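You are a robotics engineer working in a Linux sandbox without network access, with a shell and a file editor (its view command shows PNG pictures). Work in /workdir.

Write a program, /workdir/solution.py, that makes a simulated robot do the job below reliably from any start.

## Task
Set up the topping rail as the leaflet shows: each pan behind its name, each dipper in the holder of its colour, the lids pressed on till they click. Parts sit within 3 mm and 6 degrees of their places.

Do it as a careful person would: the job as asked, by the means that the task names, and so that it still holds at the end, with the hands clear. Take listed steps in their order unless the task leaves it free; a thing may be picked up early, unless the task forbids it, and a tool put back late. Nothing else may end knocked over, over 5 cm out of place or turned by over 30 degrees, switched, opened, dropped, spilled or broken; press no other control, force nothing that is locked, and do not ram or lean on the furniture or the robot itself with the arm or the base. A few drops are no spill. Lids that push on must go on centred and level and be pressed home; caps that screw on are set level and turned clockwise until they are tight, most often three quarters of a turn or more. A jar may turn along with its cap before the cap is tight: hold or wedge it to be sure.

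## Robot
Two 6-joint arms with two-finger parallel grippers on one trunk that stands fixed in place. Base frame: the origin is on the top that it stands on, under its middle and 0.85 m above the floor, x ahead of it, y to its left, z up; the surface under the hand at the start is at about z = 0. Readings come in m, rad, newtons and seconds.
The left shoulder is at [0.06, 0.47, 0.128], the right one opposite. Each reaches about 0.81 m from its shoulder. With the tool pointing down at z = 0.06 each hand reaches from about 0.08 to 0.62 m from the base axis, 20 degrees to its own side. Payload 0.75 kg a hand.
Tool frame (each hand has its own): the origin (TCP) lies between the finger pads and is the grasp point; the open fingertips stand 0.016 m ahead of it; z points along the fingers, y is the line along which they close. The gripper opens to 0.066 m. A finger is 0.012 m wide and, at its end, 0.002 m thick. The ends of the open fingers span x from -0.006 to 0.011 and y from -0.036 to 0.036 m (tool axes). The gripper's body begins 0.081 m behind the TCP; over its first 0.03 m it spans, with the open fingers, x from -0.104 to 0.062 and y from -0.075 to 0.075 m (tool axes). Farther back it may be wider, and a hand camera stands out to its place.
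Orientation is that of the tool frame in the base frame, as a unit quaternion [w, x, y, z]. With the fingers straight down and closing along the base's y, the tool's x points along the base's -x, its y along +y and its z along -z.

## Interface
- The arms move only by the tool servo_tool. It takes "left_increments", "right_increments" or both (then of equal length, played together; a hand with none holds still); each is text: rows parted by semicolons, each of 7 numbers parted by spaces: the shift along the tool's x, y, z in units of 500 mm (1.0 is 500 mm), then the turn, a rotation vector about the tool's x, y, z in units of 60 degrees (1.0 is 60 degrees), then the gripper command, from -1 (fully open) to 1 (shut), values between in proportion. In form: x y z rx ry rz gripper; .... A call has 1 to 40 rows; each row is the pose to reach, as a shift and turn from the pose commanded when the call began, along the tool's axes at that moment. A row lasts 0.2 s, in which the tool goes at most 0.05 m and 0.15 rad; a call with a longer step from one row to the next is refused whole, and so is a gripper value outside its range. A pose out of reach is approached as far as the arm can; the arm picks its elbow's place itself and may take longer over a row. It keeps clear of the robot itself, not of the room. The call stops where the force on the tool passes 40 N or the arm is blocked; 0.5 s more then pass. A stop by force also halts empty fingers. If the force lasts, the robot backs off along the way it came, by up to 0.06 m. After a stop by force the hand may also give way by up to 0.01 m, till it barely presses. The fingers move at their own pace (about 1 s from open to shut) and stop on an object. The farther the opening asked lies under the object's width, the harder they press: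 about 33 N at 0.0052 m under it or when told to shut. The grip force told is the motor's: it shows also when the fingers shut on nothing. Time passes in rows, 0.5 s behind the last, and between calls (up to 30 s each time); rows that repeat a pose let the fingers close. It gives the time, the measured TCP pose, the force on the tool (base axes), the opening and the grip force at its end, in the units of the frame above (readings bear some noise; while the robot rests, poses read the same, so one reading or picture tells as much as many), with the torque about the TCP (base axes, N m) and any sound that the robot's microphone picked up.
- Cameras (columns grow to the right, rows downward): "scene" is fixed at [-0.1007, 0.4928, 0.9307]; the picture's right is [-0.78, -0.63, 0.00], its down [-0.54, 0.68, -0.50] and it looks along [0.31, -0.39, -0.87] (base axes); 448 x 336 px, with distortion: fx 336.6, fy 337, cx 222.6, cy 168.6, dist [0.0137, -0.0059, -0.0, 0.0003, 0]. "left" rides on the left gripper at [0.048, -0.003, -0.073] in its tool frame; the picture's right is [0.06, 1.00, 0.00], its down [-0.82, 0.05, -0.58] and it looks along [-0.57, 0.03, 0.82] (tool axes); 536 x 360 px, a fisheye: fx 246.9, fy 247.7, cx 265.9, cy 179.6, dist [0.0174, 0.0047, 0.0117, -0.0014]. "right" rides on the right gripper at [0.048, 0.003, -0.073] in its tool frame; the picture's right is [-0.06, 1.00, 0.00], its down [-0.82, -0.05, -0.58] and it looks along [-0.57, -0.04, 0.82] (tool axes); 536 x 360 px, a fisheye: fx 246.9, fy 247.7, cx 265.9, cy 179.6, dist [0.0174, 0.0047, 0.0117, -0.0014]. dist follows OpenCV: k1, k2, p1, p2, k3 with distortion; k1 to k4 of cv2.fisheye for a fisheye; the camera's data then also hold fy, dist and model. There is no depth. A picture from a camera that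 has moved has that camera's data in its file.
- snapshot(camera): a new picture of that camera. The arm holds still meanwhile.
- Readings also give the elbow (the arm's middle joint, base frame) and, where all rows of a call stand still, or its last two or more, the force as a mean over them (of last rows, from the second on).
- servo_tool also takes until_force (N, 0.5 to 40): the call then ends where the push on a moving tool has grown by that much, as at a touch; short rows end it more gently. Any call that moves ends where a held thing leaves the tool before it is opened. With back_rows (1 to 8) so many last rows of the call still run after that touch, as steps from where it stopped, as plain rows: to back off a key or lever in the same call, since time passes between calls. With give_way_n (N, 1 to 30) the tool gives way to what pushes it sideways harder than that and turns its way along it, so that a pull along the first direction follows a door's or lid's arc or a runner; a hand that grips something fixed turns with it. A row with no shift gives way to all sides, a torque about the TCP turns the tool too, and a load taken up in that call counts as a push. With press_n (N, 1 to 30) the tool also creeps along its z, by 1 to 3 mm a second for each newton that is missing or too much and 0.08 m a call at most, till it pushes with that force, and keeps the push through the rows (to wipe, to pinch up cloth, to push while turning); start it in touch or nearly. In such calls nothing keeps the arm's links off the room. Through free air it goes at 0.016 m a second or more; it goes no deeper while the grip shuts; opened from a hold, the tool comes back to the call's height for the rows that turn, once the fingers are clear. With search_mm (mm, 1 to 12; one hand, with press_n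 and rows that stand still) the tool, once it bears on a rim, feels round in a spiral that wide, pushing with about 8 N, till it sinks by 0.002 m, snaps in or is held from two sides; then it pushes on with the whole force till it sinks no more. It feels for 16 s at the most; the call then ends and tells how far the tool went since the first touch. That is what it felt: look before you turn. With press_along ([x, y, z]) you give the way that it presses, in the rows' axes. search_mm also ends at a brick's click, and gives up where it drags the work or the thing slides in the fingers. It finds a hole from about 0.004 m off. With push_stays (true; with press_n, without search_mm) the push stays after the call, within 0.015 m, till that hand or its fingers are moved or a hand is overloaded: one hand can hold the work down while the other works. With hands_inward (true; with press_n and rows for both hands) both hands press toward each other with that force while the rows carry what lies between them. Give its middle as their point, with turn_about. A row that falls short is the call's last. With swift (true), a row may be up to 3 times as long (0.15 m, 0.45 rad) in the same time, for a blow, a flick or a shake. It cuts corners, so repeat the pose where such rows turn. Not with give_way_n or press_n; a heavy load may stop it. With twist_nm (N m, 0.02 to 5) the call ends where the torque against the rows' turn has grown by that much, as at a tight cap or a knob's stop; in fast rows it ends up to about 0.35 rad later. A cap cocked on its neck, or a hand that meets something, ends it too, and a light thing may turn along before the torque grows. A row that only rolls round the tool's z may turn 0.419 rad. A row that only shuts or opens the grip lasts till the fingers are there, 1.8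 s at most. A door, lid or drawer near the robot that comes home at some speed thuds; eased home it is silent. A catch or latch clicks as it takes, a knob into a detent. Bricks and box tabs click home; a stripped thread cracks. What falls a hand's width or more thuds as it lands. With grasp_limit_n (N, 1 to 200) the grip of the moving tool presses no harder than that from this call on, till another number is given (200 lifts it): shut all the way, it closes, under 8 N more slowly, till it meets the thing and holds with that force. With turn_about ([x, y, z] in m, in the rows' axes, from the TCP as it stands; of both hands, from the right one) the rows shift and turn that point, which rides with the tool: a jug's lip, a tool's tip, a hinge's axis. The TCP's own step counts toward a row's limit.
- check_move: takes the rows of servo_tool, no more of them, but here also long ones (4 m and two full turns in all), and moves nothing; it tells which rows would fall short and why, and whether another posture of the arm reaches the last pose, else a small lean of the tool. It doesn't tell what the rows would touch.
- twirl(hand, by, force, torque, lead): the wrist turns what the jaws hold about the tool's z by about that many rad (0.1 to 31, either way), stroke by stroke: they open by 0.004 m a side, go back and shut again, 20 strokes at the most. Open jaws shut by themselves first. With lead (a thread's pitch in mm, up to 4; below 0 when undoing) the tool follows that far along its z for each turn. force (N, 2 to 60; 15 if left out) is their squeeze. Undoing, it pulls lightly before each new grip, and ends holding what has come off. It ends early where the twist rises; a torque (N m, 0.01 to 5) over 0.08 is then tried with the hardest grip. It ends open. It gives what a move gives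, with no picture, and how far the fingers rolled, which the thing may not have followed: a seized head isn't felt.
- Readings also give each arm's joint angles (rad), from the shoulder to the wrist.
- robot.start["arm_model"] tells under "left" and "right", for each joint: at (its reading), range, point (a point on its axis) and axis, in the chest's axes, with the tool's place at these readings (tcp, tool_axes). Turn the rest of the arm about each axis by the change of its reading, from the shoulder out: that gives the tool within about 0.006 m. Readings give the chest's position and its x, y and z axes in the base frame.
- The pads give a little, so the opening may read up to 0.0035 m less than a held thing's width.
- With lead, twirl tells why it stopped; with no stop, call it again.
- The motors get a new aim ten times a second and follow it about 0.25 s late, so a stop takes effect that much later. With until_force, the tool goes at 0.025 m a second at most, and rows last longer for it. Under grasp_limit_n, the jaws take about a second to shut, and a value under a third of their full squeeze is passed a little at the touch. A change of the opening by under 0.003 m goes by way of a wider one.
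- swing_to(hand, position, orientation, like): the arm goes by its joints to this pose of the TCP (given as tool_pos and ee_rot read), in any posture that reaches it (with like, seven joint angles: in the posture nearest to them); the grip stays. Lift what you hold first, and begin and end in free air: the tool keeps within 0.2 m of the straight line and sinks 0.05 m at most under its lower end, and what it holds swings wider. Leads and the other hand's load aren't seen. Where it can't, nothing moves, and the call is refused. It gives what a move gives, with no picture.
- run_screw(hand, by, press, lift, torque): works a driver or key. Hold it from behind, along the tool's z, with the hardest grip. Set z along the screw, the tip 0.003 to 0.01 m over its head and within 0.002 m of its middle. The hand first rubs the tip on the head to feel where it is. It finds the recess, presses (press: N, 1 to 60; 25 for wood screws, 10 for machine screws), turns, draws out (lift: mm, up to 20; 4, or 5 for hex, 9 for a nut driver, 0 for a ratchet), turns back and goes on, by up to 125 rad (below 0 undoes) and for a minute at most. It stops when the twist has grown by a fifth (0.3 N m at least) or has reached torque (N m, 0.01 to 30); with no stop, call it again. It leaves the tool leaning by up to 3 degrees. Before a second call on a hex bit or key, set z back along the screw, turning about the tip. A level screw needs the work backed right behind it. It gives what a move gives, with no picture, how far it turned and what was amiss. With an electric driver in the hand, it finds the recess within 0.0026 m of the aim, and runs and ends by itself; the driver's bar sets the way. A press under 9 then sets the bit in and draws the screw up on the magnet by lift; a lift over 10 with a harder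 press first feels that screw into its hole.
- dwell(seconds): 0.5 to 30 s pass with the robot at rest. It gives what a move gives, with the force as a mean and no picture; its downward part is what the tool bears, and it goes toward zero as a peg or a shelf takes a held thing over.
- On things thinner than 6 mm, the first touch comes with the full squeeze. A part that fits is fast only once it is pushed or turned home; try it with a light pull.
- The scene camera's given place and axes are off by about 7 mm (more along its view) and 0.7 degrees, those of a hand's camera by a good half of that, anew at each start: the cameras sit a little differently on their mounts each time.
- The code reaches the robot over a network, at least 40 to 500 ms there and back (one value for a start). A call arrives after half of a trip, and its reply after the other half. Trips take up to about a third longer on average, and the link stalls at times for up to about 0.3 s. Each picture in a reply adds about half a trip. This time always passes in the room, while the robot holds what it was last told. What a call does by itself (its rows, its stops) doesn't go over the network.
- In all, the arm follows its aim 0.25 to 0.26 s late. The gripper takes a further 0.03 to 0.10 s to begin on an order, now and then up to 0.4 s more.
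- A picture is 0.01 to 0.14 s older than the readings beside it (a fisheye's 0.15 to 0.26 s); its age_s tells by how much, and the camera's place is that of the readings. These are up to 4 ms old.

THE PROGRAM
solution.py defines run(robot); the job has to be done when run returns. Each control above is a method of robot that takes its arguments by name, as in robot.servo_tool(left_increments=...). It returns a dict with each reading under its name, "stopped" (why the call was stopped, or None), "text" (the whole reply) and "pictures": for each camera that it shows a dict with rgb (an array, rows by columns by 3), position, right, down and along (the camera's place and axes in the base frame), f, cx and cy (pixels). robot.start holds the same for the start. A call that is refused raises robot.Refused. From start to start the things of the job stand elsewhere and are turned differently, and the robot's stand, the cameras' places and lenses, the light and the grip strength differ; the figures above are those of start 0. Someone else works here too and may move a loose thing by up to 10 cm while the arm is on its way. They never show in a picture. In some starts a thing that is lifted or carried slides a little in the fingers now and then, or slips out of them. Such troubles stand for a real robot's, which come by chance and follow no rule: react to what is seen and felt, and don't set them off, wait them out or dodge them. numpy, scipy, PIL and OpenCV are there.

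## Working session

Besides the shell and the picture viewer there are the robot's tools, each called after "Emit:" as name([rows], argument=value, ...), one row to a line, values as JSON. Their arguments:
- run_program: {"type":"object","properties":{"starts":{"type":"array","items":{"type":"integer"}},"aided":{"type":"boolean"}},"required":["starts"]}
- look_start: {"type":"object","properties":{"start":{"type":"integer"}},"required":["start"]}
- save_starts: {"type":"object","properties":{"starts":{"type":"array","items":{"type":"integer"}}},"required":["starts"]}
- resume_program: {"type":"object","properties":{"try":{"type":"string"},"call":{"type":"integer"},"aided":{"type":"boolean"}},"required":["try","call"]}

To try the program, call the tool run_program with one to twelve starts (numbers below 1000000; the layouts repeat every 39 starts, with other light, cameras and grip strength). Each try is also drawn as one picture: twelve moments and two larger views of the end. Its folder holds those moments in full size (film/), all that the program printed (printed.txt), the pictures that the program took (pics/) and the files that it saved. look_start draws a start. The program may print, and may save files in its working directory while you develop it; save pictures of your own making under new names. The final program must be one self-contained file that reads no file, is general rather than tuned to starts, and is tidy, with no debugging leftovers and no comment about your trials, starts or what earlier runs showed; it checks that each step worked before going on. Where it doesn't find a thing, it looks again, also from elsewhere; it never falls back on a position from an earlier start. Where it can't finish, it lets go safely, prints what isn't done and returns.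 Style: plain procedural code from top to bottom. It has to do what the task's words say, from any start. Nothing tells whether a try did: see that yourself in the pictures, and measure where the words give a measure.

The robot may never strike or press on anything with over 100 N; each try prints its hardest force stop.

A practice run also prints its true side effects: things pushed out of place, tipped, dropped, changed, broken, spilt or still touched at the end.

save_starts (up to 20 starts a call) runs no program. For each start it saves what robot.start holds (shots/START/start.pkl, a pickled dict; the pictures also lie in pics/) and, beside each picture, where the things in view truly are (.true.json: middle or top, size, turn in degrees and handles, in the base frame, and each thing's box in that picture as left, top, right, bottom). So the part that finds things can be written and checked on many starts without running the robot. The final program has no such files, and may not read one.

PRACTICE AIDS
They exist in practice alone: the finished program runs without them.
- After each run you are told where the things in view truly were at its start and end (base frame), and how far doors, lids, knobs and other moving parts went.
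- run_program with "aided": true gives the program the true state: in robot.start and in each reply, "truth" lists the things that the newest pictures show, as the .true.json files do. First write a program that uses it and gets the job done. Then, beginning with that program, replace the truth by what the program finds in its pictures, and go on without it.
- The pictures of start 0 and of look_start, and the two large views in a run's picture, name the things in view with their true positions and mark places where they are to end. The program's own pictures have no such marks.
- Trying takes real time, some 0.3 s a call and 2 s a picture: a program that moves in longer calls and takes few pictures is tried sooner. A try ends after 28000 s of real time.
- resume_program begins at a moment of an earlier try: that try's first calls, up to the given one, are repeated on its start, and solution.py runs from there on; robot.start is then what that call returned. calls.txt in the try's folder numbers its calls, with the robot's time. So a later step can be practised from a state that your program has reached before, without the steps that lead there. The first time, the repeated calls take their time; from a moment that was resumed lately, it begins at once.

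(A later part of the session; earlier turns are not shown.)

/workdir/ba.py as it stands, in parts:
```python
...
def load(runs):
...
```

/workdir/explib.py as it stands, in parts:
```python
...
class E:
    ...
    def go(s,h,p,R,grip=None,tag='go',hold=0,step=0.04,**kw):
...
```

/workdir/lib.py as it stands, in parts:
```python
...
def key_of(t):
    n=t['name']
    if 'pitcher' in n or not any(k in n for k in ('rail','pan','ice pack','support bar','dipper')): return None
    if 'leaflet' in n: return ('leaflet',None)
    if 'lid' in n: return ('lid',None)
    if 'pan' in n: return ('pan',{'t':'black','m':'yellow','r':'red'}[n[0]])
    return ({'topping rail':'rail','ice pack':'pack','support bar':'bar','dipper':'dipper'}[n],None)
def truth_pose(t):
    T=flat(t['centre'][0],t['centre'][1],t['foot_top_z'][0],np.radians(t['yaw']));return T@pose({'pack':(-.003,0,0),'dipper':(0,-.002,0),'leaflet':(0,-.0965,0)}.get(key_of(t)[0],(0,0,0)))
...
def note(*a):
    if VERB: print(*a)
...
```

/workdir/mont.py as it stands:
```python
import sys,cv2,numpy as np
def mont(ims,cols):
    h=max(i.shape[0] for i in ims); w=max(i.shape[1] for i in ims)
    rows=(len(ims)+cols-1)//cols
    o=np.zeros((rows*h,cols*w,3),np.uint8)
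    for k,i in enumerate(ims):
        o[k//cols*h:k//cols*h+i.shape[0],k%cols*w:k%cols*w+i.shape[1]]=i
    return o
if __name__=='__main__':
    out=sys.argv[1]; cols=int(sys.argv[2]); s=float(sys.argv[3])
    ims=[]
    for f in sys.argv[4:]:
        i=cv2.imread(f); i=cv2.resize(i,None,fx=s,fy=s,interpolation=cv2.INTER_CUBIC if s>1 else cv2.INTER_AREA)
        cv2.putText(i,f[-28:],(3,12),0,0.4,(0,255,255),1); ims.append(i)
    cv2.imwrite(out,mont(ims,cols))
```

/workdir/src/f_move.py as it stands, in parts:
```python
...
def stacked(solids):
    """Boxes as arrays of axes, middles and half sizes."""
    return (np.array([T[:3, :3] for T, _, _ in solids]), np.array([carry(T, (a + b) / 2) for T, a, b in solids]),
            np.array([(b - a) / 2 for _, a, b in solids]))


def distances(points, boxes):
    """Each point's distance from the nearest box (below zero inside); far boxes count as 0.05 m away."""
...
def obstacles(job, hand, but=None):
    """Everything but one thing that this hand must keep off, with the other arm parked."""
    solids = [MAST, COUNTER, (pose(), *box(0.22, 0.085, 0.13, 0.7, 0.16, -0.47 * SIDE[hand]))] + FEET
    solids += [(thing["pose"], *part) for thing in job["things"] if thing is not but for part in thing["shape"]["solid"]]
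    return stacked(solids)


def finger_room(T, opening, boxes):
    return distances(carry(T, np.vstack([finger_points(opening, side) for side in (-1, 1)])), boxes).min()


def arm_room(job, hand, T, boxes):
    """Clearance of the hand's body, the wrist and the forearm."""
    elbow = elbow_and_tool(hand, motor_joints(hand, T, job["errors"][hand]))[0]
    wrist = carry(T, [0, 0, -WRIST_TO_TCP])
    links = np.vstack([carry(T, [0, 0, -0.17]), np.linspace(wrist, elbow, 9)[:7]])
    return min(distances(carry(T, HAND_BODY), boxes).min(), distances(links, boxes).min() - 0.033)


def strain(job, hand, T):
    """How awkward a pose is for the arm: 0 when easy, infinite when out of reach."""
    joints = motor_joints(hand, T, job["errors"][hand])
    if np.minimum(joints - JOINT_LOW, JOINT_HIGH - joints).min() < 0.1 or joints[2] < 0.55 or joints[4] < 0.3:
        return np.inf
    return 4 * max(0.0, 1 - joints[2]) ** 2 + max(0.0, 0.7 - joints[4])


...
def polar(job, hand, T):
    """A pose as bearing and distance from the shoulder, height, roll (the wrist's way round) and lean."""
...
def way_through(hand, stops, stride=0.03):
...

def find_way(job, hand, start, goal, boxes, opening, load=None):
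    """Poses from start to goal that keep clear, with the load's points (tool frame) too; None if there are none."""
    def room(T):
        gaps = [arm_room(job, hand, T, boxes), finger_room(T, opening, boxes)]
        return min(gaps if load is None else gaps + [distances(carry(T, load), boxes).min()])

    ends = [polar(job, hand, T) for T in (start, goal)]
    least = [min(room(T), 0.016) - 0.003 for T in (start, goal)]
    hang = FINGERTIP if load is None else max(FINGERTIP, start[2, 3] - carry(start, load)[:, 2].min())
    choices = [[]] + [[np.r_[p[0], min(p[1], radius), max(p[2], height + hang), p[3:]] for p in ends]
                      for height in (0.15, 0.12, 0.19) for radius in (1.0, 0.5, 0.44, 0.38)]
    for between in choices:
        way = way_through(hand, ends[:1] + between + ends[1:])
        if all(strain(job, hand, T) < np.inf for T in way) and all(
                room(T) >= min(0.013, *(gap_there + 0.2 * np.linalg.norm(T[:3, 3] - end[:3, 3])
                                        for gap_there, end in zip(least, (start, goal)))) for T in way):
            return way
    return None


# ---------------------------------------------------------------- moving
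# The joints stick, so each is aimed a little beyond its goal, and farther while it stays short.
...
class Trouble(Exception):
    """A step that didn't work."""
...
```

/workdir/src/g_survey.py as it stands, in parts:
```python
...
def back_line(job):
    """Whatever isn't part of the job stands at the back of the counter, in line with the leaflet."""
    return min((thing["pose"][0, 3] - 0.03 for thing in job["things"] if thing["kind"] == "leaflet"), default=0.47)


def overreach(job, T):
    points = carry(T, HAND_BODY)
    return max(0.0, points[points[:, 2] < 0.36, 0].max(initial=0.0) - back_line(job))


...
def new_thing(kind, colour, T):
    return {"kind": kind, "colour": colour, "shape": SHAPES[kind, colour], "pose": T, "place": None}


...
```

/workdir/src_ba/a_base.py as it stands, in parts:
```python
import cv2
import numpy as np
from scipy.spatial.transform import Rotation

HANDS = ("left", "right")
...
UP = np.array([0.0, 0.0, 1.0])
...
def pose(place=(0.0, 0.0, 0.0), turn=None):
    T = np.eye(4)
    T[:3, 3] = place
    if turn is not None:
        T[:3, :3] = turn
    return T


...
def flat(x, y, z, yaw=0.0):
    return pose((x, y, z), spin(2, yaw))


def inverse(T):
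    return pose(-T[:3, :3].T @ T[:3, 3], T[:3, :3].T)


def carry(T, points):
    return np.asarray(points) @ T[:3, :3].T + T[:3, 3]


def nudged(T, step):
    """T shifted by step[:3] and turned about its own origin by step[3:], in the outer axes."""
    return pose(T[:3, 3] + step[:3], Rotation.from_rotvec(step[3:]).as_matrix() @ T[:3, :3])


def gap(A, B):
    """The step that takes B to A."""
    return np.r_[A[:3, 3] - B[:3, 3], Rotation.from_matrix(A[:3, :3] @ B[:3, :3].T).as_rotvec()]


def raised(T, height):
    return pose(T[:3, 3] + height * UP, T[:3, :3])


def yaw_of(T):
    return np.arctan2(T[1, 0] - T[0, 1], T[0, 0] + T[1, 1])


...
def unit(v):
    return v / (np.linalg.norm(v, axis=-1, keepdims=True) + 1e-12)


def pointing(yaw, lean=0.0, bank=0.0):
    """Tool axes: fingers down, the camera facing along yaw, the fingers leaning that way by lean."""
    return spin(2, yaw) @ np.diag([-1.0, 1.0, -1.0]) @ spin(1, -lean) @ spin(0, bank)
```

View /workdir/v/a.png

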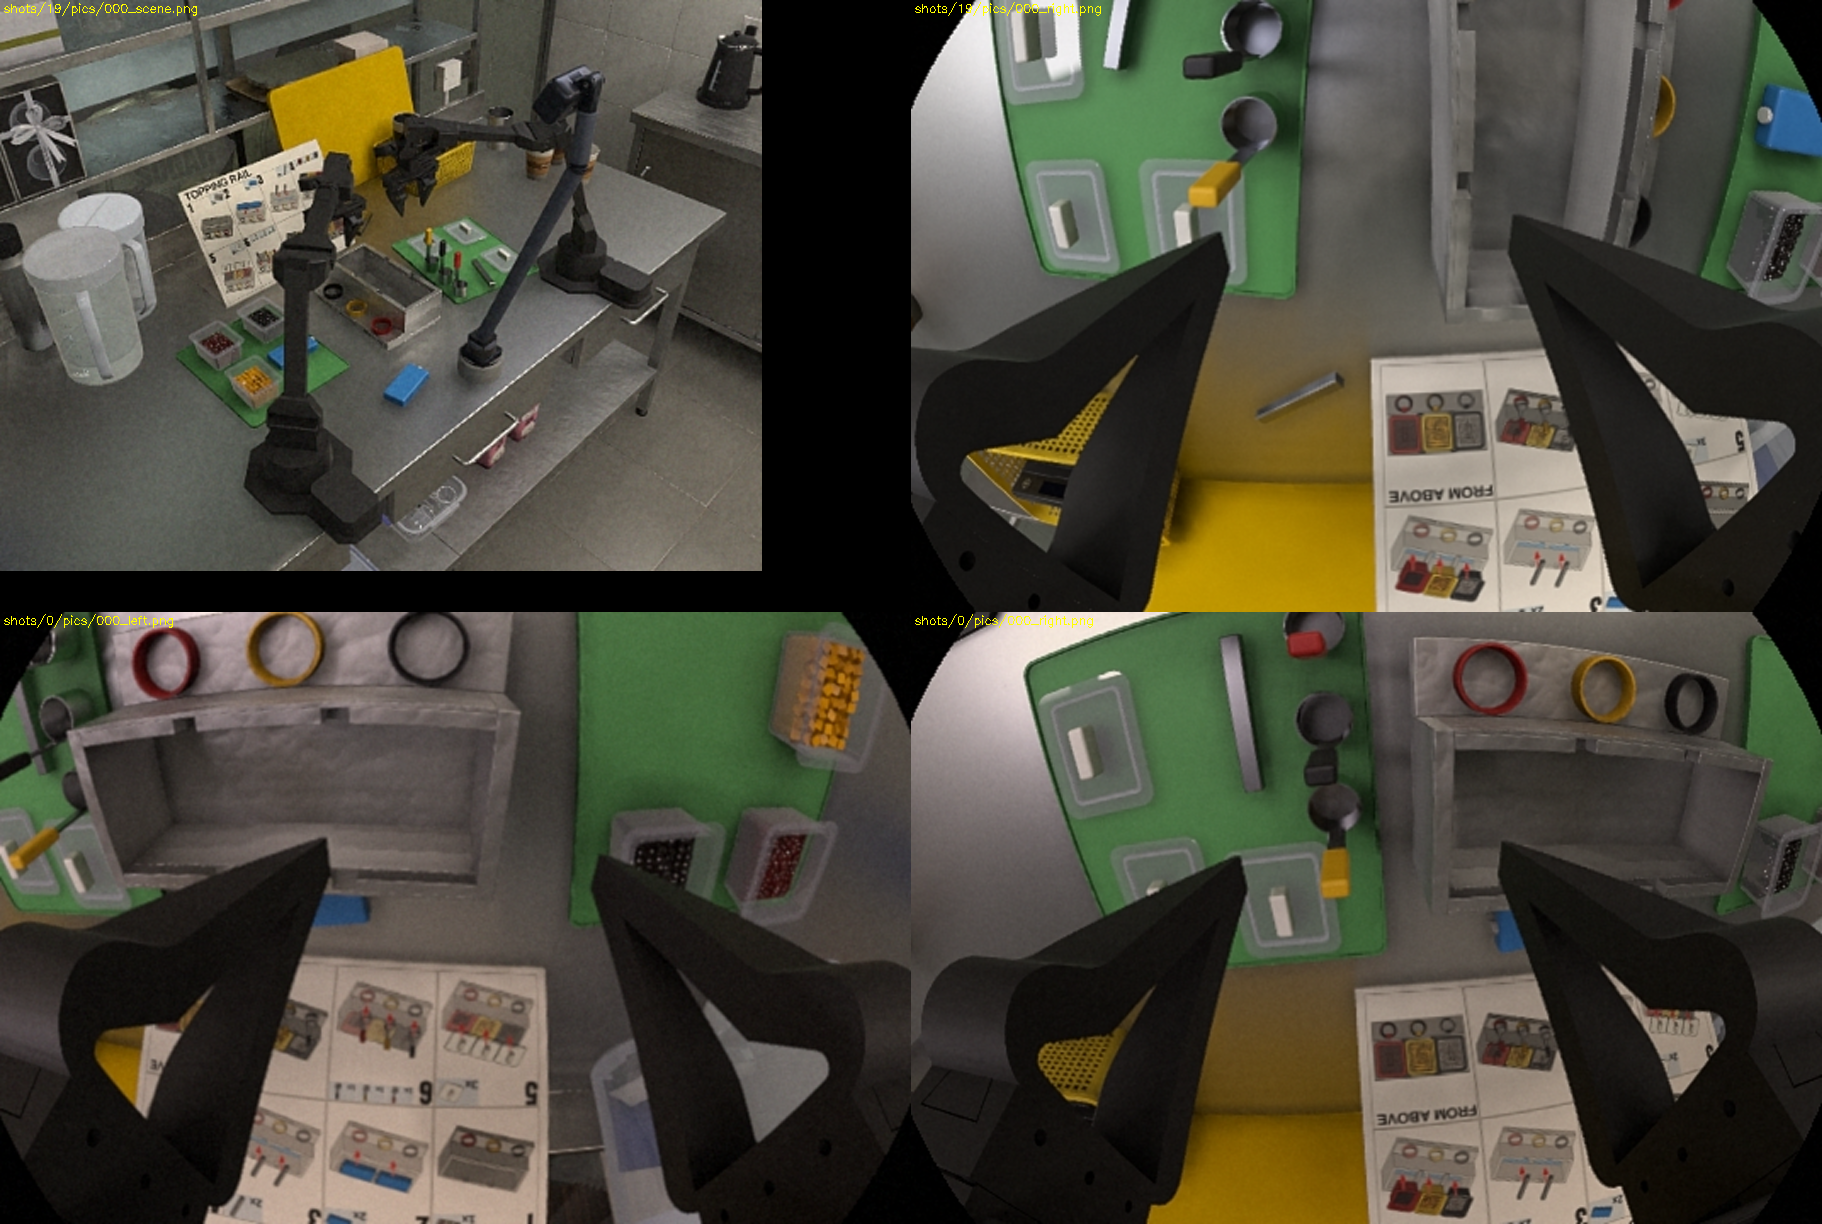

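```bash
cd /workdir; cat > src/h_plan.py <<'E'


# ---------------------------------------------------------------- planning
# For each kind: where the fingertips may go (point, yaw, width gripped), the fingers' leans (degrees), how much
# wider they open to take it and to let it go, the turns that leave it the same, where it waits over its place
# (in the rail's axes), how high over it it is lined up, and how closely.

ACROSS_X, ACROSS_Y = (np.pi / 2, -np.pi / 2), (0.0, np.pi)
HANDLING = {
    "pack": {"grips": [((x, 0, 0.01), yaw, 0.0536) for x in (-0.035, 0.035) for yaw in ACROSS_Y],
             "leans": (0, 8, 16, 24, 32), "open": 0.012, "loose": 0.005, "turns": (0.0,),
             "wait": (0, 0, 0.098), "near": 0.02, "within": 0.0008},
    "bar": {"grips": [((0, y, 0.004), yaw, 0.014) for y in (-0.024, -0.012, 0, 0.012, 0.024) for yaw in ACROSS_X],
            "leans": (0, 12, 24, 36), "open": 0.016, "loose": 0.01, "turns": ACROSS_Y,
            "wait": (0, 0, 0.036), "near": 0.017, "within": 0.0004},
    "pan": {"grips": [((0, y, 0.044), yaw, 0.01) for y in (-0.0493, 0.0493) for yaw in ACROSS_Y]
            + [((x, 0, 0.044), yaw, 0.01) for x in (-0.0393, 0.0393) for yaw in ACROSS_X],
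            "leans": (0, 12, 24, 36), "open": 0.014, "loose": 0.008, "turns": ACROSS_Y,
            "wait": (0, 0, 0.072), "near": 0.012, "within": 0.0006},
    "lid": {"grips": [((0, 0, 0.012), yaw, 0.0128) for yaw in ACROSS_X] + [((0, 0, 0.012), yaw, 0.0386) for yaw in ACROSS_Y],
            "leans": (0, 12, 24, 36), "open": 0.018, "loose": 0.012, "turns": ACROSS_Y,
            "wait": (0, 0, 0.04), "near": 0.009, "within": 0.0005},
    "dipper": {"grips": [((0, GRIP_Y, 0.092), yaw, 0.0152) for yaw in ACROSS_X]
               + [((0, GRIP_Y, 0.092), yaw, 0.01) for yaw in ACROSS_Y],
               "leans": (0, 15, 30, 45, 60), "open": 0.018, "loose": 0.014, "turns": (0.0,),
               "wait": (0, -0.012, 0.032), "near": 0.016, "within": 0.0007}}
LOOK_HEIGHT, TRAY = 0.055, 0.006


def grips_of(kind, banks=(0,)):
    """The ways to hold a thing: the hand, the tool's pose in the thing's frame, the width gripped and a cost."""
    leans = np.radians(sorted({s * lean for lean in HANDLING[kind]["leans"] for s in (-1, 1)}))
    for (point, yaw, width), lean, bank, hand in product(HANDLING[kind]["grips"], leans, np.radians(banks), HANDS):
        lift = 0.006 * abs(np.sin(lean)) + 0.2 * width * abs(np.sin(bank))
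        tool = pose(point + lift * UP, pointing(yaw, lean, bank)) @ pose((-0.0025, 0, -FINGERTIP))
        cost = 1.5 * lean ** 2 + (12 * abs(point[1] * np.sin(yaw) + 0.012) if kind == "bar" else 0)
        yield {"hand": hand, "tool": tool, "width": width, "cost": cost}


def release_pose(kind, seat, tool, opening, boxes):
    """The tool's pose for letting a thing go. Where the fingers can't get so deep, its far edge is set down first."""
    if kind not in ("pack", "pan"):
        return seat @ tool
    tips = carry(tool, [0, 0, FINGERTIP])
    k = np.argmax(np.abs(tips[:2]))
    away = -np.sign(tips[k]) * np.eye(3)[k]
    edge = away * 0.0505 + 0.004 * UP if kind == "pack" else away * (0.0443, 0.0543)[k] + FLANGE * UP
    for angle in np.radians(np.arange(0, 26 if kind == "pack" else 9, 0.5)):
        T = seat @ pose(edge, Rotation.from_rotvec(angle * np.cross(UP, away)).as_matrix()) @ pose(-edge) @ tool
        if finger_room(T, opening, boxes) > 0.001:
            break
    return T


def waiting_pose(job, kind, T):
    return pose(T[:3, 3] + job["rail"]["pose"][:3, :3] @ HANDLING[kind]["wait"], T[:3, :3])


def awkwardness(job, hand, low, high, opening, boxes, least):
    """The cost of working between two poses; infinite where the fingers have less room than least."""
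    cost = max(strain(job, hand, T) for T in (low, high))
    if cost == np.inf:
        return cost
    poses = [nudged(low, share * gap(high, low)) for share in (0, 0.3, 0.6, 1)]
    arm = min(arm_room(job, hand, T, boxes) for T in poses)
    fingers = min(finger_room(T, opening, boxes) for T in poses)
    if arm < 0.004 or fingers < least:
        return np.inf
    return cost + 60 * max(0.0, 0.02 - arm) + 100 * max(0.0, least + 0.003 - fingers) + 10 * overreach(job, low)


def open_for(kind, grip):
    return min(WIDEST, grip["width"] + HANDLING[kind]["open"])


def costs_at(job, thing, T, grips):
    """For each grip, the cost of taking the thing from the pose T or setting it down there."""
    boxes = {hand: obstacles(job, hand, thing) for hand in HANDS}
    return np.array([awkwardness(job, grip["hand"], T @ grip["tool"], raised(T @ grip["tool"], LOOK_HEIGHT),
                                 open_for(thing["kind"], grip), boxes[grip["hand"]], 0.0015) for grip in grips])


def costs_on_rail(job, kind, place, grips):
    """For each grip (rows) and each turn of the thing (columns), the cost of setting it into a place."""
    boxes, turns = {hand: obstacles(job, hand) for hand in HANDS}, HANDLING[kind]["turns"]
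    costs = np.full((len(grips), len(turns)), np.inf)
    for (i, grip), (j, turn) in product(enumerate(grips), enumerate(turns)):
        hand, opening = grip["hand"], grip["width"] + HANDLING[kind]["loose"]
        seat = job["rail"]["pose"] @ place @ flat(0, 0, 0, turn)
        if kind == "pack" or strain(job, hand, seat @ grip["tool"]) < np.inf:
            T = release_pose(kind, seat, grip["tool"], opening, boxes[hand])
            costs[i, j] = (awkwardness(job, hand, T, waiting_pose(job, kind, T), opening, boxes[hand], 0.0009)
                           + 20 * (T - seat @ grip["tool"])[2, 3] + grip["cost"])
    return costs


def free_spots(job, thing):
    """Level, free poses for a thing on the counter or on a tray, those nearest to both shoulders first."""
    hull = thing["shape"]["hull"]
    boxes = stacked([MAST] + FEET + [(other["pose"], *part) for other in job["things"] if other is not thing
                                     for part in other["shape"]["solid"]])
    foot = hull[hull[:, 2] == 0]
    foot = foot + 0.014 * unit(foot)
    spots = product(np.arange(0.11, back_line(job) - 0.04, 0.025), np.arange(-0.3, 0.31, 0.03))
    for x, y in sorted(spots, key=lambda spot: np.hypot(spot[0] - 0.06, 0.47 + abs(spot[1]))):
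        for yaw in np.radians(np.arange(0, 360, 30)):
            cells = np.round((carry(flat(x, y, 0, yaw), foot)[:, :2] - [MAP_X[0], MAP_Y[0]]) / CELL).astype(int)
            green = job["trays"][tuple(cells.T + MARGIN)]
            T = flat(x, y, TRAY * green[0], yaw)
            if np.all(green == green[0]) and distances(carry(T, hull), boxes).min() > 0.022:
                yield T


def plan_relay(job, thing, last_grips, last_costs):
    """A grip and a spot to which a thing can be brought so that one of the last grips can take it on from there."""
    for banks in ((0,), (-8, 8), (-16, 16), (-24, 24)):
        grips = list(grips_of(thing["kind"], banks))
        costs = costs_at(job, thing, thing["pose"], grips) + [grip["cost"] for grip in grips]
        if costs.min() < 3:
            break
    first, last = ([k for k in np.argsort(c)[:8] if c[k] < np.inf] for c in (costs, last_costs))
    found = []
    for spot in islice(free_spots(job, thing), 0, 1500 if first and last else 0, 5):
        bring = costs[first] + costs_at(job, thing, spot, [grips[k] for k in first])
        if bring.min() < np.inf:
            fetch = last_costs[last] + costs_at(job, thing, spot, [last_grips[k] for k in last])
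            found.append((bring.min() + fetch.min(), grips[first[bring.argmin()]], spot))
    return min(found, key=lambda plan: plan[0], default=(np.inf, None, None))


def plan_move(job, things, places):
    """The next move for like things and their places: thing, grip, and a place on the rail or else a spot beside it."""
    kind = things[0]["kind"]
    grips = list(grips_of(kind))
    taking = np.array([costs_at(job, thing, thing["pose"], grips) for thing in things])
    setting = np.array([costs_on_rail(job, kind, place["pose"], grips) for place in places])
    direct = taking[:, None, :, None] + setting[None]
    best = direct.min((2, 3))
    foreign = [[thing["colour"] != place["colour"] for place in places] for thing in things]
    pairs = zip(*linear_sum_assignment(np.minimum(best, 6) + 100 * np.array(foreign)))
    i, j = min(pairs, key=lambda pair: min(best[pair], 6 + taking[pair[0]].min(), 20))
    note("plan", kind, best.ravel()) #dbg
    if best[i, j] > 2.5:
        cost, grip, spot = plan_relay(job, things[i], grips, setting[j].min(1))
        note("relay", cost, None if spot is None else (spot[:3, 3] * 1e3, np.degrees(yaw_of(spot)))) #dbg
        if cost + 0.8 < best[i, j]:
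            return things[i], grip, None, spot
    if best[i, j] == np.inf:
        raise Trouble(f"no hand can bring the {kind} to its place")
    g, turn = np.unravel_index(direct[i, j].argmin(), direct.shape[2:])
    return things[i], grips[g], places[j], places[j]["pose"] @ flat(0, 0, 0, HANDLING[kind]["turns"][turn])
E
python3 - <<'E'
s=open('/workdir/src/a_base.py').read()
s=s.replace("import cv2\nimport numpy as np\nfrom scipy.spatial","from itertools import islice, product\n\nimport cv2\nimport numpy as np\nfrom scipy.optimize import linear_sum_assignment\nfrom scipy.spatial")
open('/workdir/src/a_base.py','w').write(s)
E
cat > plantest.py <<'E'
from lib import *
import json,lib
lib.VERB=False
def layout(n):
    things=[];trays=np.zeros((len(MAP_X)+2*MARGIN,len(MAP_Y)+2*MARGIN),bool)
    X,Y=np.meshgrid(MAP_X,MAP_Y,indexing='ij')
    for f in glob.glob(f'shots/{n}/pics/*.true.json'):
        for t in json.load(open(f))['things']:
            k=key_of(t)
            if 'topping tray' in t['name']:
                P=carry(inverse(flat(*t['centre'],np.radians(t['yaw']))),np.stack([X,Y,0*X],-1))
                trays[MARGIN:-MARGIN,MARGIN:-MARGIN]|=(abs(P[...,0])<.135)&(abs(P[...,1])<.155)
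            if k is None: continue
            T=truth_pose(t)
            if k[0]=='dipper': k=('dipper',list(SLOT_X)[(n+sum(o['kind']=='dipper' for o in things))%3])
            if all(np.linalg.norm(T[:2,3]-o['pose'][:2,3])>.005 for o in things): things.append(new_thing(*k,T))
    job={'errors':{h:np.zeros(17) for h in HANDS},'things':things,'held':{h:None for h in HANDS},'trays':trays}
    job['rail']=[t for t in things if t['kind']=='rail'][0]
    if not any(t['kind']=='leaflet' for t in things):
        x=max([.53]+[carry(t['pose'],t['shape']['hull'])[:,0].max()+.03 for t in things if -.15<t['pose'][1,3]<.28])
        things.append(new_thing('leaflet',None,flat(x,.07,0,-np.pi/2)))
    return job
PL={'pack':[(None,flat(s*PACK_X,WELL_Y,FLOOR)) for s in (-1,1)],'bar':[(None,flat(s*POCKET_X,WELL_Y,POCKET_FLOOR)) for s in (-1,1)],
 'pan':[(c,flat(x,WELL_Y,RIM-.051)) for c,x in SLOT_X.items()],'lid':[(None,flat(x,WELL_Y,RIM+.002-.006)) for x in SLOT_X.values()],'dipper':[(c,flat(x,HOLDER_Y,LEDGE)) for c,x in SLOT_X.items()]}
if __name__=='__main__':
  for n in eval(sys.argv[1]):
    job=layout(n);out=[];t0=time.time();at=dict(PARKED)
    for kind in PL:
        todo=[t for t in job['things'] if t['kind']==kind];places=[{'colour':c,'pose':T} for c,T in PL[kind]]
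        s=kind+':'
        for _ in range(7):
            if not todo: break
            try: t,g,place,T=plan_move(job,todo,places)
            except Trouble as e: s+=' FAIL';break
            h=g['hand'];boxes=obstacles(job,h);a=raised(t['pose']@g['tool'],LOOK_HEIGHT)
            w1=find_way(job,h,at[h],a,boxes,open_for(kind,g))
            boxes=obstacles(job,h,t)
            if place: T=job['rail']['pose']@T;b=waiting_pose(job,kind,release_pose(kind,T,g['tool'],g['width']+HANDLING[kind]['loose'],boxes))
            else: b=raised(T@g['tool'],LOOK_HEIGHT)
            w2=find_way(job,h,a,b,boxes,g['width'],carry(inverse(g['tool']),t['shape']['hull']))
            at=dict(PARKED);at[h]=b;t['pose']=T
            w3=find_way(job,h,b,PARKED[h],obstacles(job,h),g['width']+.01)
            s+=' %s%d'%(h[0],round(np.degrees(np.arccos(-g['tool'][2,2]))))+''.join(' NOWAY%d'%k for k,w in enumerate((w1,w2,w3)) if w is None)
            if place: todo=[o for o in todo if o is not t];places=[p for p in places if p is not place]
            else: s+='>(%d,%d)'%(T[0,3]*100,T[1,3]*100)
        out.append(s)
    print(n,' | '.join(out),'%.0fs'%(time.time()-t0),flush=True)
E
export OMP_NUM_THREADS=1 OPENBLAS_NUM_THREADS=1; (timeout 550 python3 plantest.py 'range(20)' > /tmp/p1.txt 2>&1 &) ; timeout 550 python3 plantest.py 'range(20,39)' > /tmp/p2.txt 2>&1; sleep 20; cat /tmp/p1.txt /tmp/p2.txt
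```

```text
0 pack: l16 l33 NOWAY1>(13,0) r8 | bar: r36 l36 NOWAY1 | pan: l0 l0 l24 | lid: r0 NOWAY1 r24 r36 | dipper: r0 r15 r30 27s
1 pack: l16 l32 | bar: r0 r12 | pan: l0 l0 l24 | lid: r0 r12 r24 | dipper: r15 NOWAY1 r30 r45 NOWAY1 22s
2 pack: l16 l32 | bar: r12 r12>(13,0) l0 | pan: l0 l0 l24 | lid: r12 NOWAY1 r24 r0>(13,0) l0 | dipper: r0 r15 r30 32s
3 pack: r8 l8 | bar: r0 r0 | pan: l12 l24 r24 NOWAY1 | lid: r0 NOWAY1 r0 r0 | dipper: r0 r0 r15 NOWAY1 23s
4 pack: l16 r8 | bar: r12 l12 | pan: l0 l0 l24 | lid: r0 NOWAY1 r24 r36 NOWAY1 | dipper: r0 r15 r30 21s
5 pack: l16 l32 | bar: l0 r12 | pan: l0 l0 l24 | lid: r0 NOWAY1 r24 r36 | dipper: r0 r15 r30 24s
6 pack: l8 r24 NOWAY1 | bar: r0 l12 | pan: l0 l12 l36 | lid: r0 NOWAY1 r12 r36 | dipper: r0 r0 r30 24s
7 pack: l8 l0>(16,5) r16 | bar: r0 NOWAY0 r12 | pan: l0 l24 l36 | lid: r0 NOWAY1 r0 r12 | dipper: r0 r0 r15 30s
8 pack: r16 r16 | bar: r0 r0 | pan: l12 l36 l0>(13,0) r0 | lid: r0 NOWAY1 r0 r0 | dipper: r0 r0 r0 32s
9 pack: r16 r8 | bar: r0 r0 | pan: l24 l36 l0>(13,0) r0 | lid: r0 NOWAY1 r0 r12 | dipper: r0 r0 r0 32s
10 pack: r24 l8 | bar: r12 r0 | pan: l12 l24 l0>(13,0) r0 | lid: r0 NOWAY1 r0 r24 | dipper: r0 r0 r15 27s
11 pack: l16 r16 | bar: l0 r0 | pan: l0 l0 l24 | lid: r0 NOWAY1 r12 r36 | dipper: r15 NOWAY1 r30 NOWAY1 r0>(11,0) l0 37s
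12 pack: l8 l0>(16,0) r16 | bar: r0 r12 | pan: l12 l24 l0>(13,0) r0 | lid: r0 NOWAY1 r0 r24 | dipper: r0 r0 r15 28s
13 pack: l8 r8 | bar: r12 r0 | pan: l0 l24 l36 | lid: r0 r0 NOWAY1 r24 | dipper: r0 r0 r15 23s
14 pack: r8 l32 | bar: r0 r36 | pan: l12 l36 l0>(13,0) r0 | lid: r0 r12 r24 | dipper: r0 r0 r15 27s
15 pack: l16 r8 | bar: l0 r12 | pan: l0 l0 l24 | lid: r0 NOWAY1 r24 r36 | dipper: r0 r15 r30 24s
16 pack: r16 r8 NOWAY1 | bar: r0 r0 | pan: l12 l36 l0>(13,0) r0 | lid: r0 NOWAY1 r0 r0 | dipper: r0 r0 r0 28s
20 pack: l16 l32 | bar: l12 r12 | pan: l0 l0 l24 | lid: r0 r24 r36 NOWAY1 | dipper: r0 r15 r30 19s
21 pack: l8 r16 | bar: r12 l12 | pan: l0 l0 l24 | lid: r0 NOWAY1 r24 r36 | dipper: r0 r15 r30 22s
22 pack: r16 l8 | bar: r0 r24 | pan: l0 l24 l0>(13,0) r0 | lid: r0 r0 NOWAY1 r24 | dipper: r0 r0 r15 28s
23 pack: l16 r24 NOWAY1 | bar: r12 r0>(16,0) l0 | pan: l0 l0 l12 | lid: r0 NOWAY1 r24 r36 | dipper: r0 r15 r30 27s
24 pack: r24 l24 | bar: r0 r12 | pan: l12 l24 l0>(13,0) r0 | lid: r0 NOWAY1 r0 r24 | dipper: r0 r0 r15 28s
25 pack: r16 l8 | bar: r0 r12 | pan: l0 l24 l36 | lid: r0 NOWAY1 r0 r24 | dipper: r0 r0 r15 18s
26 pack: r16 r8 | bar: r12 r0 | pan: l12 l24 l0>(13,0) r0 | lid: r0 NOWAY1 r0 r24 | dipper: r0 r0 r15 24s
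27 pack: l8 l24 NOWAY1>(16,8) r8 | bar: l12 r0 | pan: l0 l24 l36 NOWAY1 | lid: r0 NOWAY1 r12 r36 NOWAY1 | dipper: r0 r0 r30 20s
28 pack: l16 r32 NOWAY0 | bar: r0 r36 | pan: l0 l0 l24 | lid: r0 NOWAY1 r0 r0 | dipper: r0 r0 r0 25s
29 pack: l16 r8 | bar: r12 r0>(13,0) l0 | pan: l0 l12 l24 | lid: r0 r24 r0>(16,0) l0 | dipper: r0 r15 r30 33s
30 pack: l8 NOWAY1 l8 | bar: l12 r12 | pan: l0 l0 l24 | lid: r12 NOWAY1 r24 r0>(13,0) l0 | dipper: r0 r15 r30 28s
31 pack: r16 l8 | bar: r0 r24 | pan: l0 l24 l36 | lid: r0 NOWAY1 r12 r36 | dipper: r0 r0 r30 21s
32 pack: l16 r16 | bar: r12 r0 | pan: l0 l12 l36 | lid: r0 NOWAY1 r12 r24 | dipper: r0 r0 r15 23s
33 pack: r8 l24 | bar: r12 r0 | pan: l12 l24 l0>(13,0) r0 | lid: r0 NOWAY1 r0 r0 | dipper: r0 r0 r0 24s
34 pack: l16 r24 | bar: r12 r36 | pan: l0 l12 l24 | lid: r0 r24 NOWAY1 r36 | dipper: r0 r15 r30 21s
35 pack: l16 r16 | bar: r36 r12 | pan: l0 l12 l24 | lid: r0 r24 NOWAY1 r36 | dipper: r0 r15 r30 22s
36 pack: l16 r16 NOWAY1 | bar: r12 r12>(16,0) l0 | pan: l0 l0 l24 | lid: r0 NOWAY1 r24 r36 | dipper: r0 r15 r30 22s
37 pack: l8 r8 NOWAY1 | bar: r0 r0 | pan: l0 l24 l36 | lid: r0 NOWAY1 r0 r12 | dipper: r0 r0 r0 23s
38 pack: l16 r8 | bar: l0 r0 | pan: l0 l12 l36 | lid: r0 r12 r36 | dipper: r0 r0 r30 20s
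```

```bash
cd /workdir; python3 - <<'E'
s=open('src/f_move.py').read()
a=s.index('def find_way');b=s.index('# ---------------------------------------------------------------- moving')
new='''def detours(ends, hang):
    """Stops to try between two polar poses: none, then straight up and over, then others drawn at random."""
    yield []
    for height, radius in product((0.15, 0.12, 0.19), (1.0, 0.5, 0.44)):
        yield [np.r_[p[0], min(p[1], radius), max(p[2], height + hang), p[3:]] for p in ends]
    random = np.random.default_rng(0)
    for _ in range(300):
        height, radius, stops = random.uniform(0.1, 0.2) + hang, random.uniform(0.35, 0.7), []
        for p in ends:
            aside = p + random.normal(0, 1, 6) * [0.03, 0.015, 0, 0.05, 0.05, 0.05]
            aside[2] += random.uniform(0, 0.8) * max(0.0, height - p[2])
            stops.append([aside, np.r_[aside[0], min(aside[1], radius), max(p[2], height), aside[3:]]])
        yield stops[0] + stops[1][::-1]


def find_way(job, hand, start, goal, boxes, opening, load=None):
    """Poses from start to goal that keep clear, with the load's points (tool frame) too; None if there are none."""
    def room(T):
        gaps = [arm_room(job, hand, T, boxes), finger_room(T, opening, boxes)]
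        return min(gaps if load is None else gaps + [distances(carry(T, load), boxes).min()])

    def safety(T):
        wanted = min(0.014, *(there + 0.2 * np.linalg.norm(T[:3, 3] - end[:3, 3]) for end, there in rooms))
        return (room(T) - touching) / (wanted - touching) if strain(job, hand, T) < np.inf else 0.0

    rooms = [(T, room(T)) for T in (start, goal)]
    touching = min(0.0, *(there - 0.002 for _, there in rooms))
    ends = [polar(job, hand, T) for T in (start, goal)]
    hang = FINGERTIP if load is None else max(FINGERTIP, start[2, 3] - carry(start, load)[:, 2].min())
    best, best_way = 0.3, None
    for stops in detours(ends, hang):
        way, least = way_through(hand, ends[:1] + stops + ends[1:]), 0.9
        for T in way:
            least = min(least, safety(T))
            if least <= best:
                break
        if least > best:
            best, best_way = least, way
        if best == 0.9:
            break
    note("way", hand, len(stops), best) if best < 0.9 else None #dbg
    return best_way


'''
open('src/f_move.py','w').write(s[:a]+new+s[b:])
s=open('plantest.py').read()
s=s.replace("lib.VERB=False","lib.VERB=False\nWAYS=[]\nlib.note=lambda *a:WAYS.append('%.2f'%a[3]) if a[0]=='way' else None").replace("'%.0fs'%(time.time()-t0),flush=True)","'%.0fs'%(time.time()-t0),WAYS,flush=True);WAYS.clear()")
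open('plantest.py','w').write(s)
E
export OMP_NUM_THREADS=1 OPENBLAS_NUM_THREADS=1; (timeout 560 python3 plantest.py '[0,1,3,4,6,7,11,16,17,18,19]' > /tmp/p1.txt 2>&1 &) ; timeout 560 python3 plantest.py '[20,22,23,27,28,30,34,36,37,13,12]' > /tmp/p2.txt 2>&1; sleep 15; cat /tmp/p1.txt /tmp/p2.txt
```

```text
0 pack: l16 l33>(13,0) r8 | bar: r36 l36 | pan: l0 l0 l24 | lid: r0 r24 r36 | dipper: r0 r15 r30 30s []
1 pack: l16 l32 | bar: r0 r12 | pan: l0 l0 l24 | lid: r0 r12 r24 | dipper: r15 r30 r45 20s []
3 pack: r8 l8 | bar: r0 r0 | pan: l12 l24 r24 | lid: r0 r0 r0 | dipper: r0 r0 r15 24s []
4 pack: l16 r8 | bar: r12 l12 | pan: l0 l0 l24 | lid: r0 r24 r36 | dipper: r0 r15 r30 24s ['0.61']
6 pack: l8 r24 | bar: r0 l12 | pan: l0 l12 l36 | lid: r0 r12 r36 | dipper: r0 r0 r30 21s []
7 pack: l8 l0>(16,5) r16 | bar: r0 r12 | pan: l0 l24 l36 | lid: r0 r0 r12 | dipper: r0 r0 r15 26s []
11 pack: l16 r16 | bar: l0 r0 | pan: l0 l0 l24 | lid: r0 r12 r36 | dipper: r15 r30 NOWAY1 r0>(11,0) l0 31s ['0.30']
16 pack: r16 r8 | bar: r0 r0 | pan: l12 l36 l0>(13,0) r0 | lid: r0 r0 r0 | dipper: r0 r0 r0 29s []
17 pack: l16 r8 | bar: r12 r36 | pan: l0 l0 l24 | lid: r12 r24 r36 | dipper: r0 r15 r30 20s []
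18 pack: l16 r8 | bar: r12 l12 | pan: l0 l12 l24 | lid: r0 r24 r36 | dipper: r0 r15 r30 27s ['0.60']
19 pack: l16 r24 | bar: r0 r8>(23,-27) r12 | pan: l0 l12 l24 | lid: r0 r0 r12 | dipper: r15 r30 r30 21s []
19 pack: l16 r24 NOWAY0 NOWAY1 | bar: r0 r8>(23,-27) r12 | pan: l0 l12 l24 | lid: r0 r0 NOWAY1 r12 | dipper: r15 NOWAY1 r30 r30 NOWAY1 26s
20 pack: l16 l32 | bar: l12 r12 | pan: l0 l0 l24 | lid: r0 r24 r36 | dipper: r0 r15 r30 24s []
22 pack: r16 l8 | bar: r0 r24 | pan: l0 l24 l0>(13,0) r0 | lid: r0 r0 r24 | dipper: r0 r0 r15 32s []
23 pack: l16 r24 | bar: r12 r0>(16,0) l0 | pan: l0 l0 l12 | lid: r0 r24 r36 | dipper: r0 r15 r30 35s []
27 pack: l8 l24>(16,8) r8 | bar: l12 r0 | pan: l0 l24 l36 | lid: r0 r12 r36 | dipper: r0 r0 r30 30s []
28 pack: l16 r32 | bar: r0 r36 | pan: l0 l0 l24 | lid: r0 r0 r0 | dipper: r0 r0 r0 32s []
30 pack: l8 l8 | bar: l12 r12 | pan: l0 l0 l24 | lid: r12 r24 r0>(13,0) l0 | dipper: r0 r15 r30 32s []
34 pack: l16 r24 | bar: r12 r36 | pan: l0 l12 l24 | lid: r0 r24 r36 | dipper: r0 r15 r30 21s []
36 pack: l16 r16 | bar: r12 r12>(16,0) l0 | pan: l0 l0 l24 | lid: r0 r24 r36 | dipper: r0 r15 r30 26s []
37 pack: l8 r8 | bar: r0 r0 | pan: l0 l24 l36 | lid: r0 r0 r12 | dipper: r0 r0 r0 21s []
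13 pack: l8 r8 | bar: r12 r0 | pan: l0 l24 l36 | lid: r0 r0 r24 | dipper: r0 r0 r15 23s []
12 pack: l8 l0>(16,0) r16 | bar: r0 r12 | pan: l12 l24 l0>(13,0) r0 | lid: r0 r0 r24 | dipper: r0 r0 r15 24s []
```

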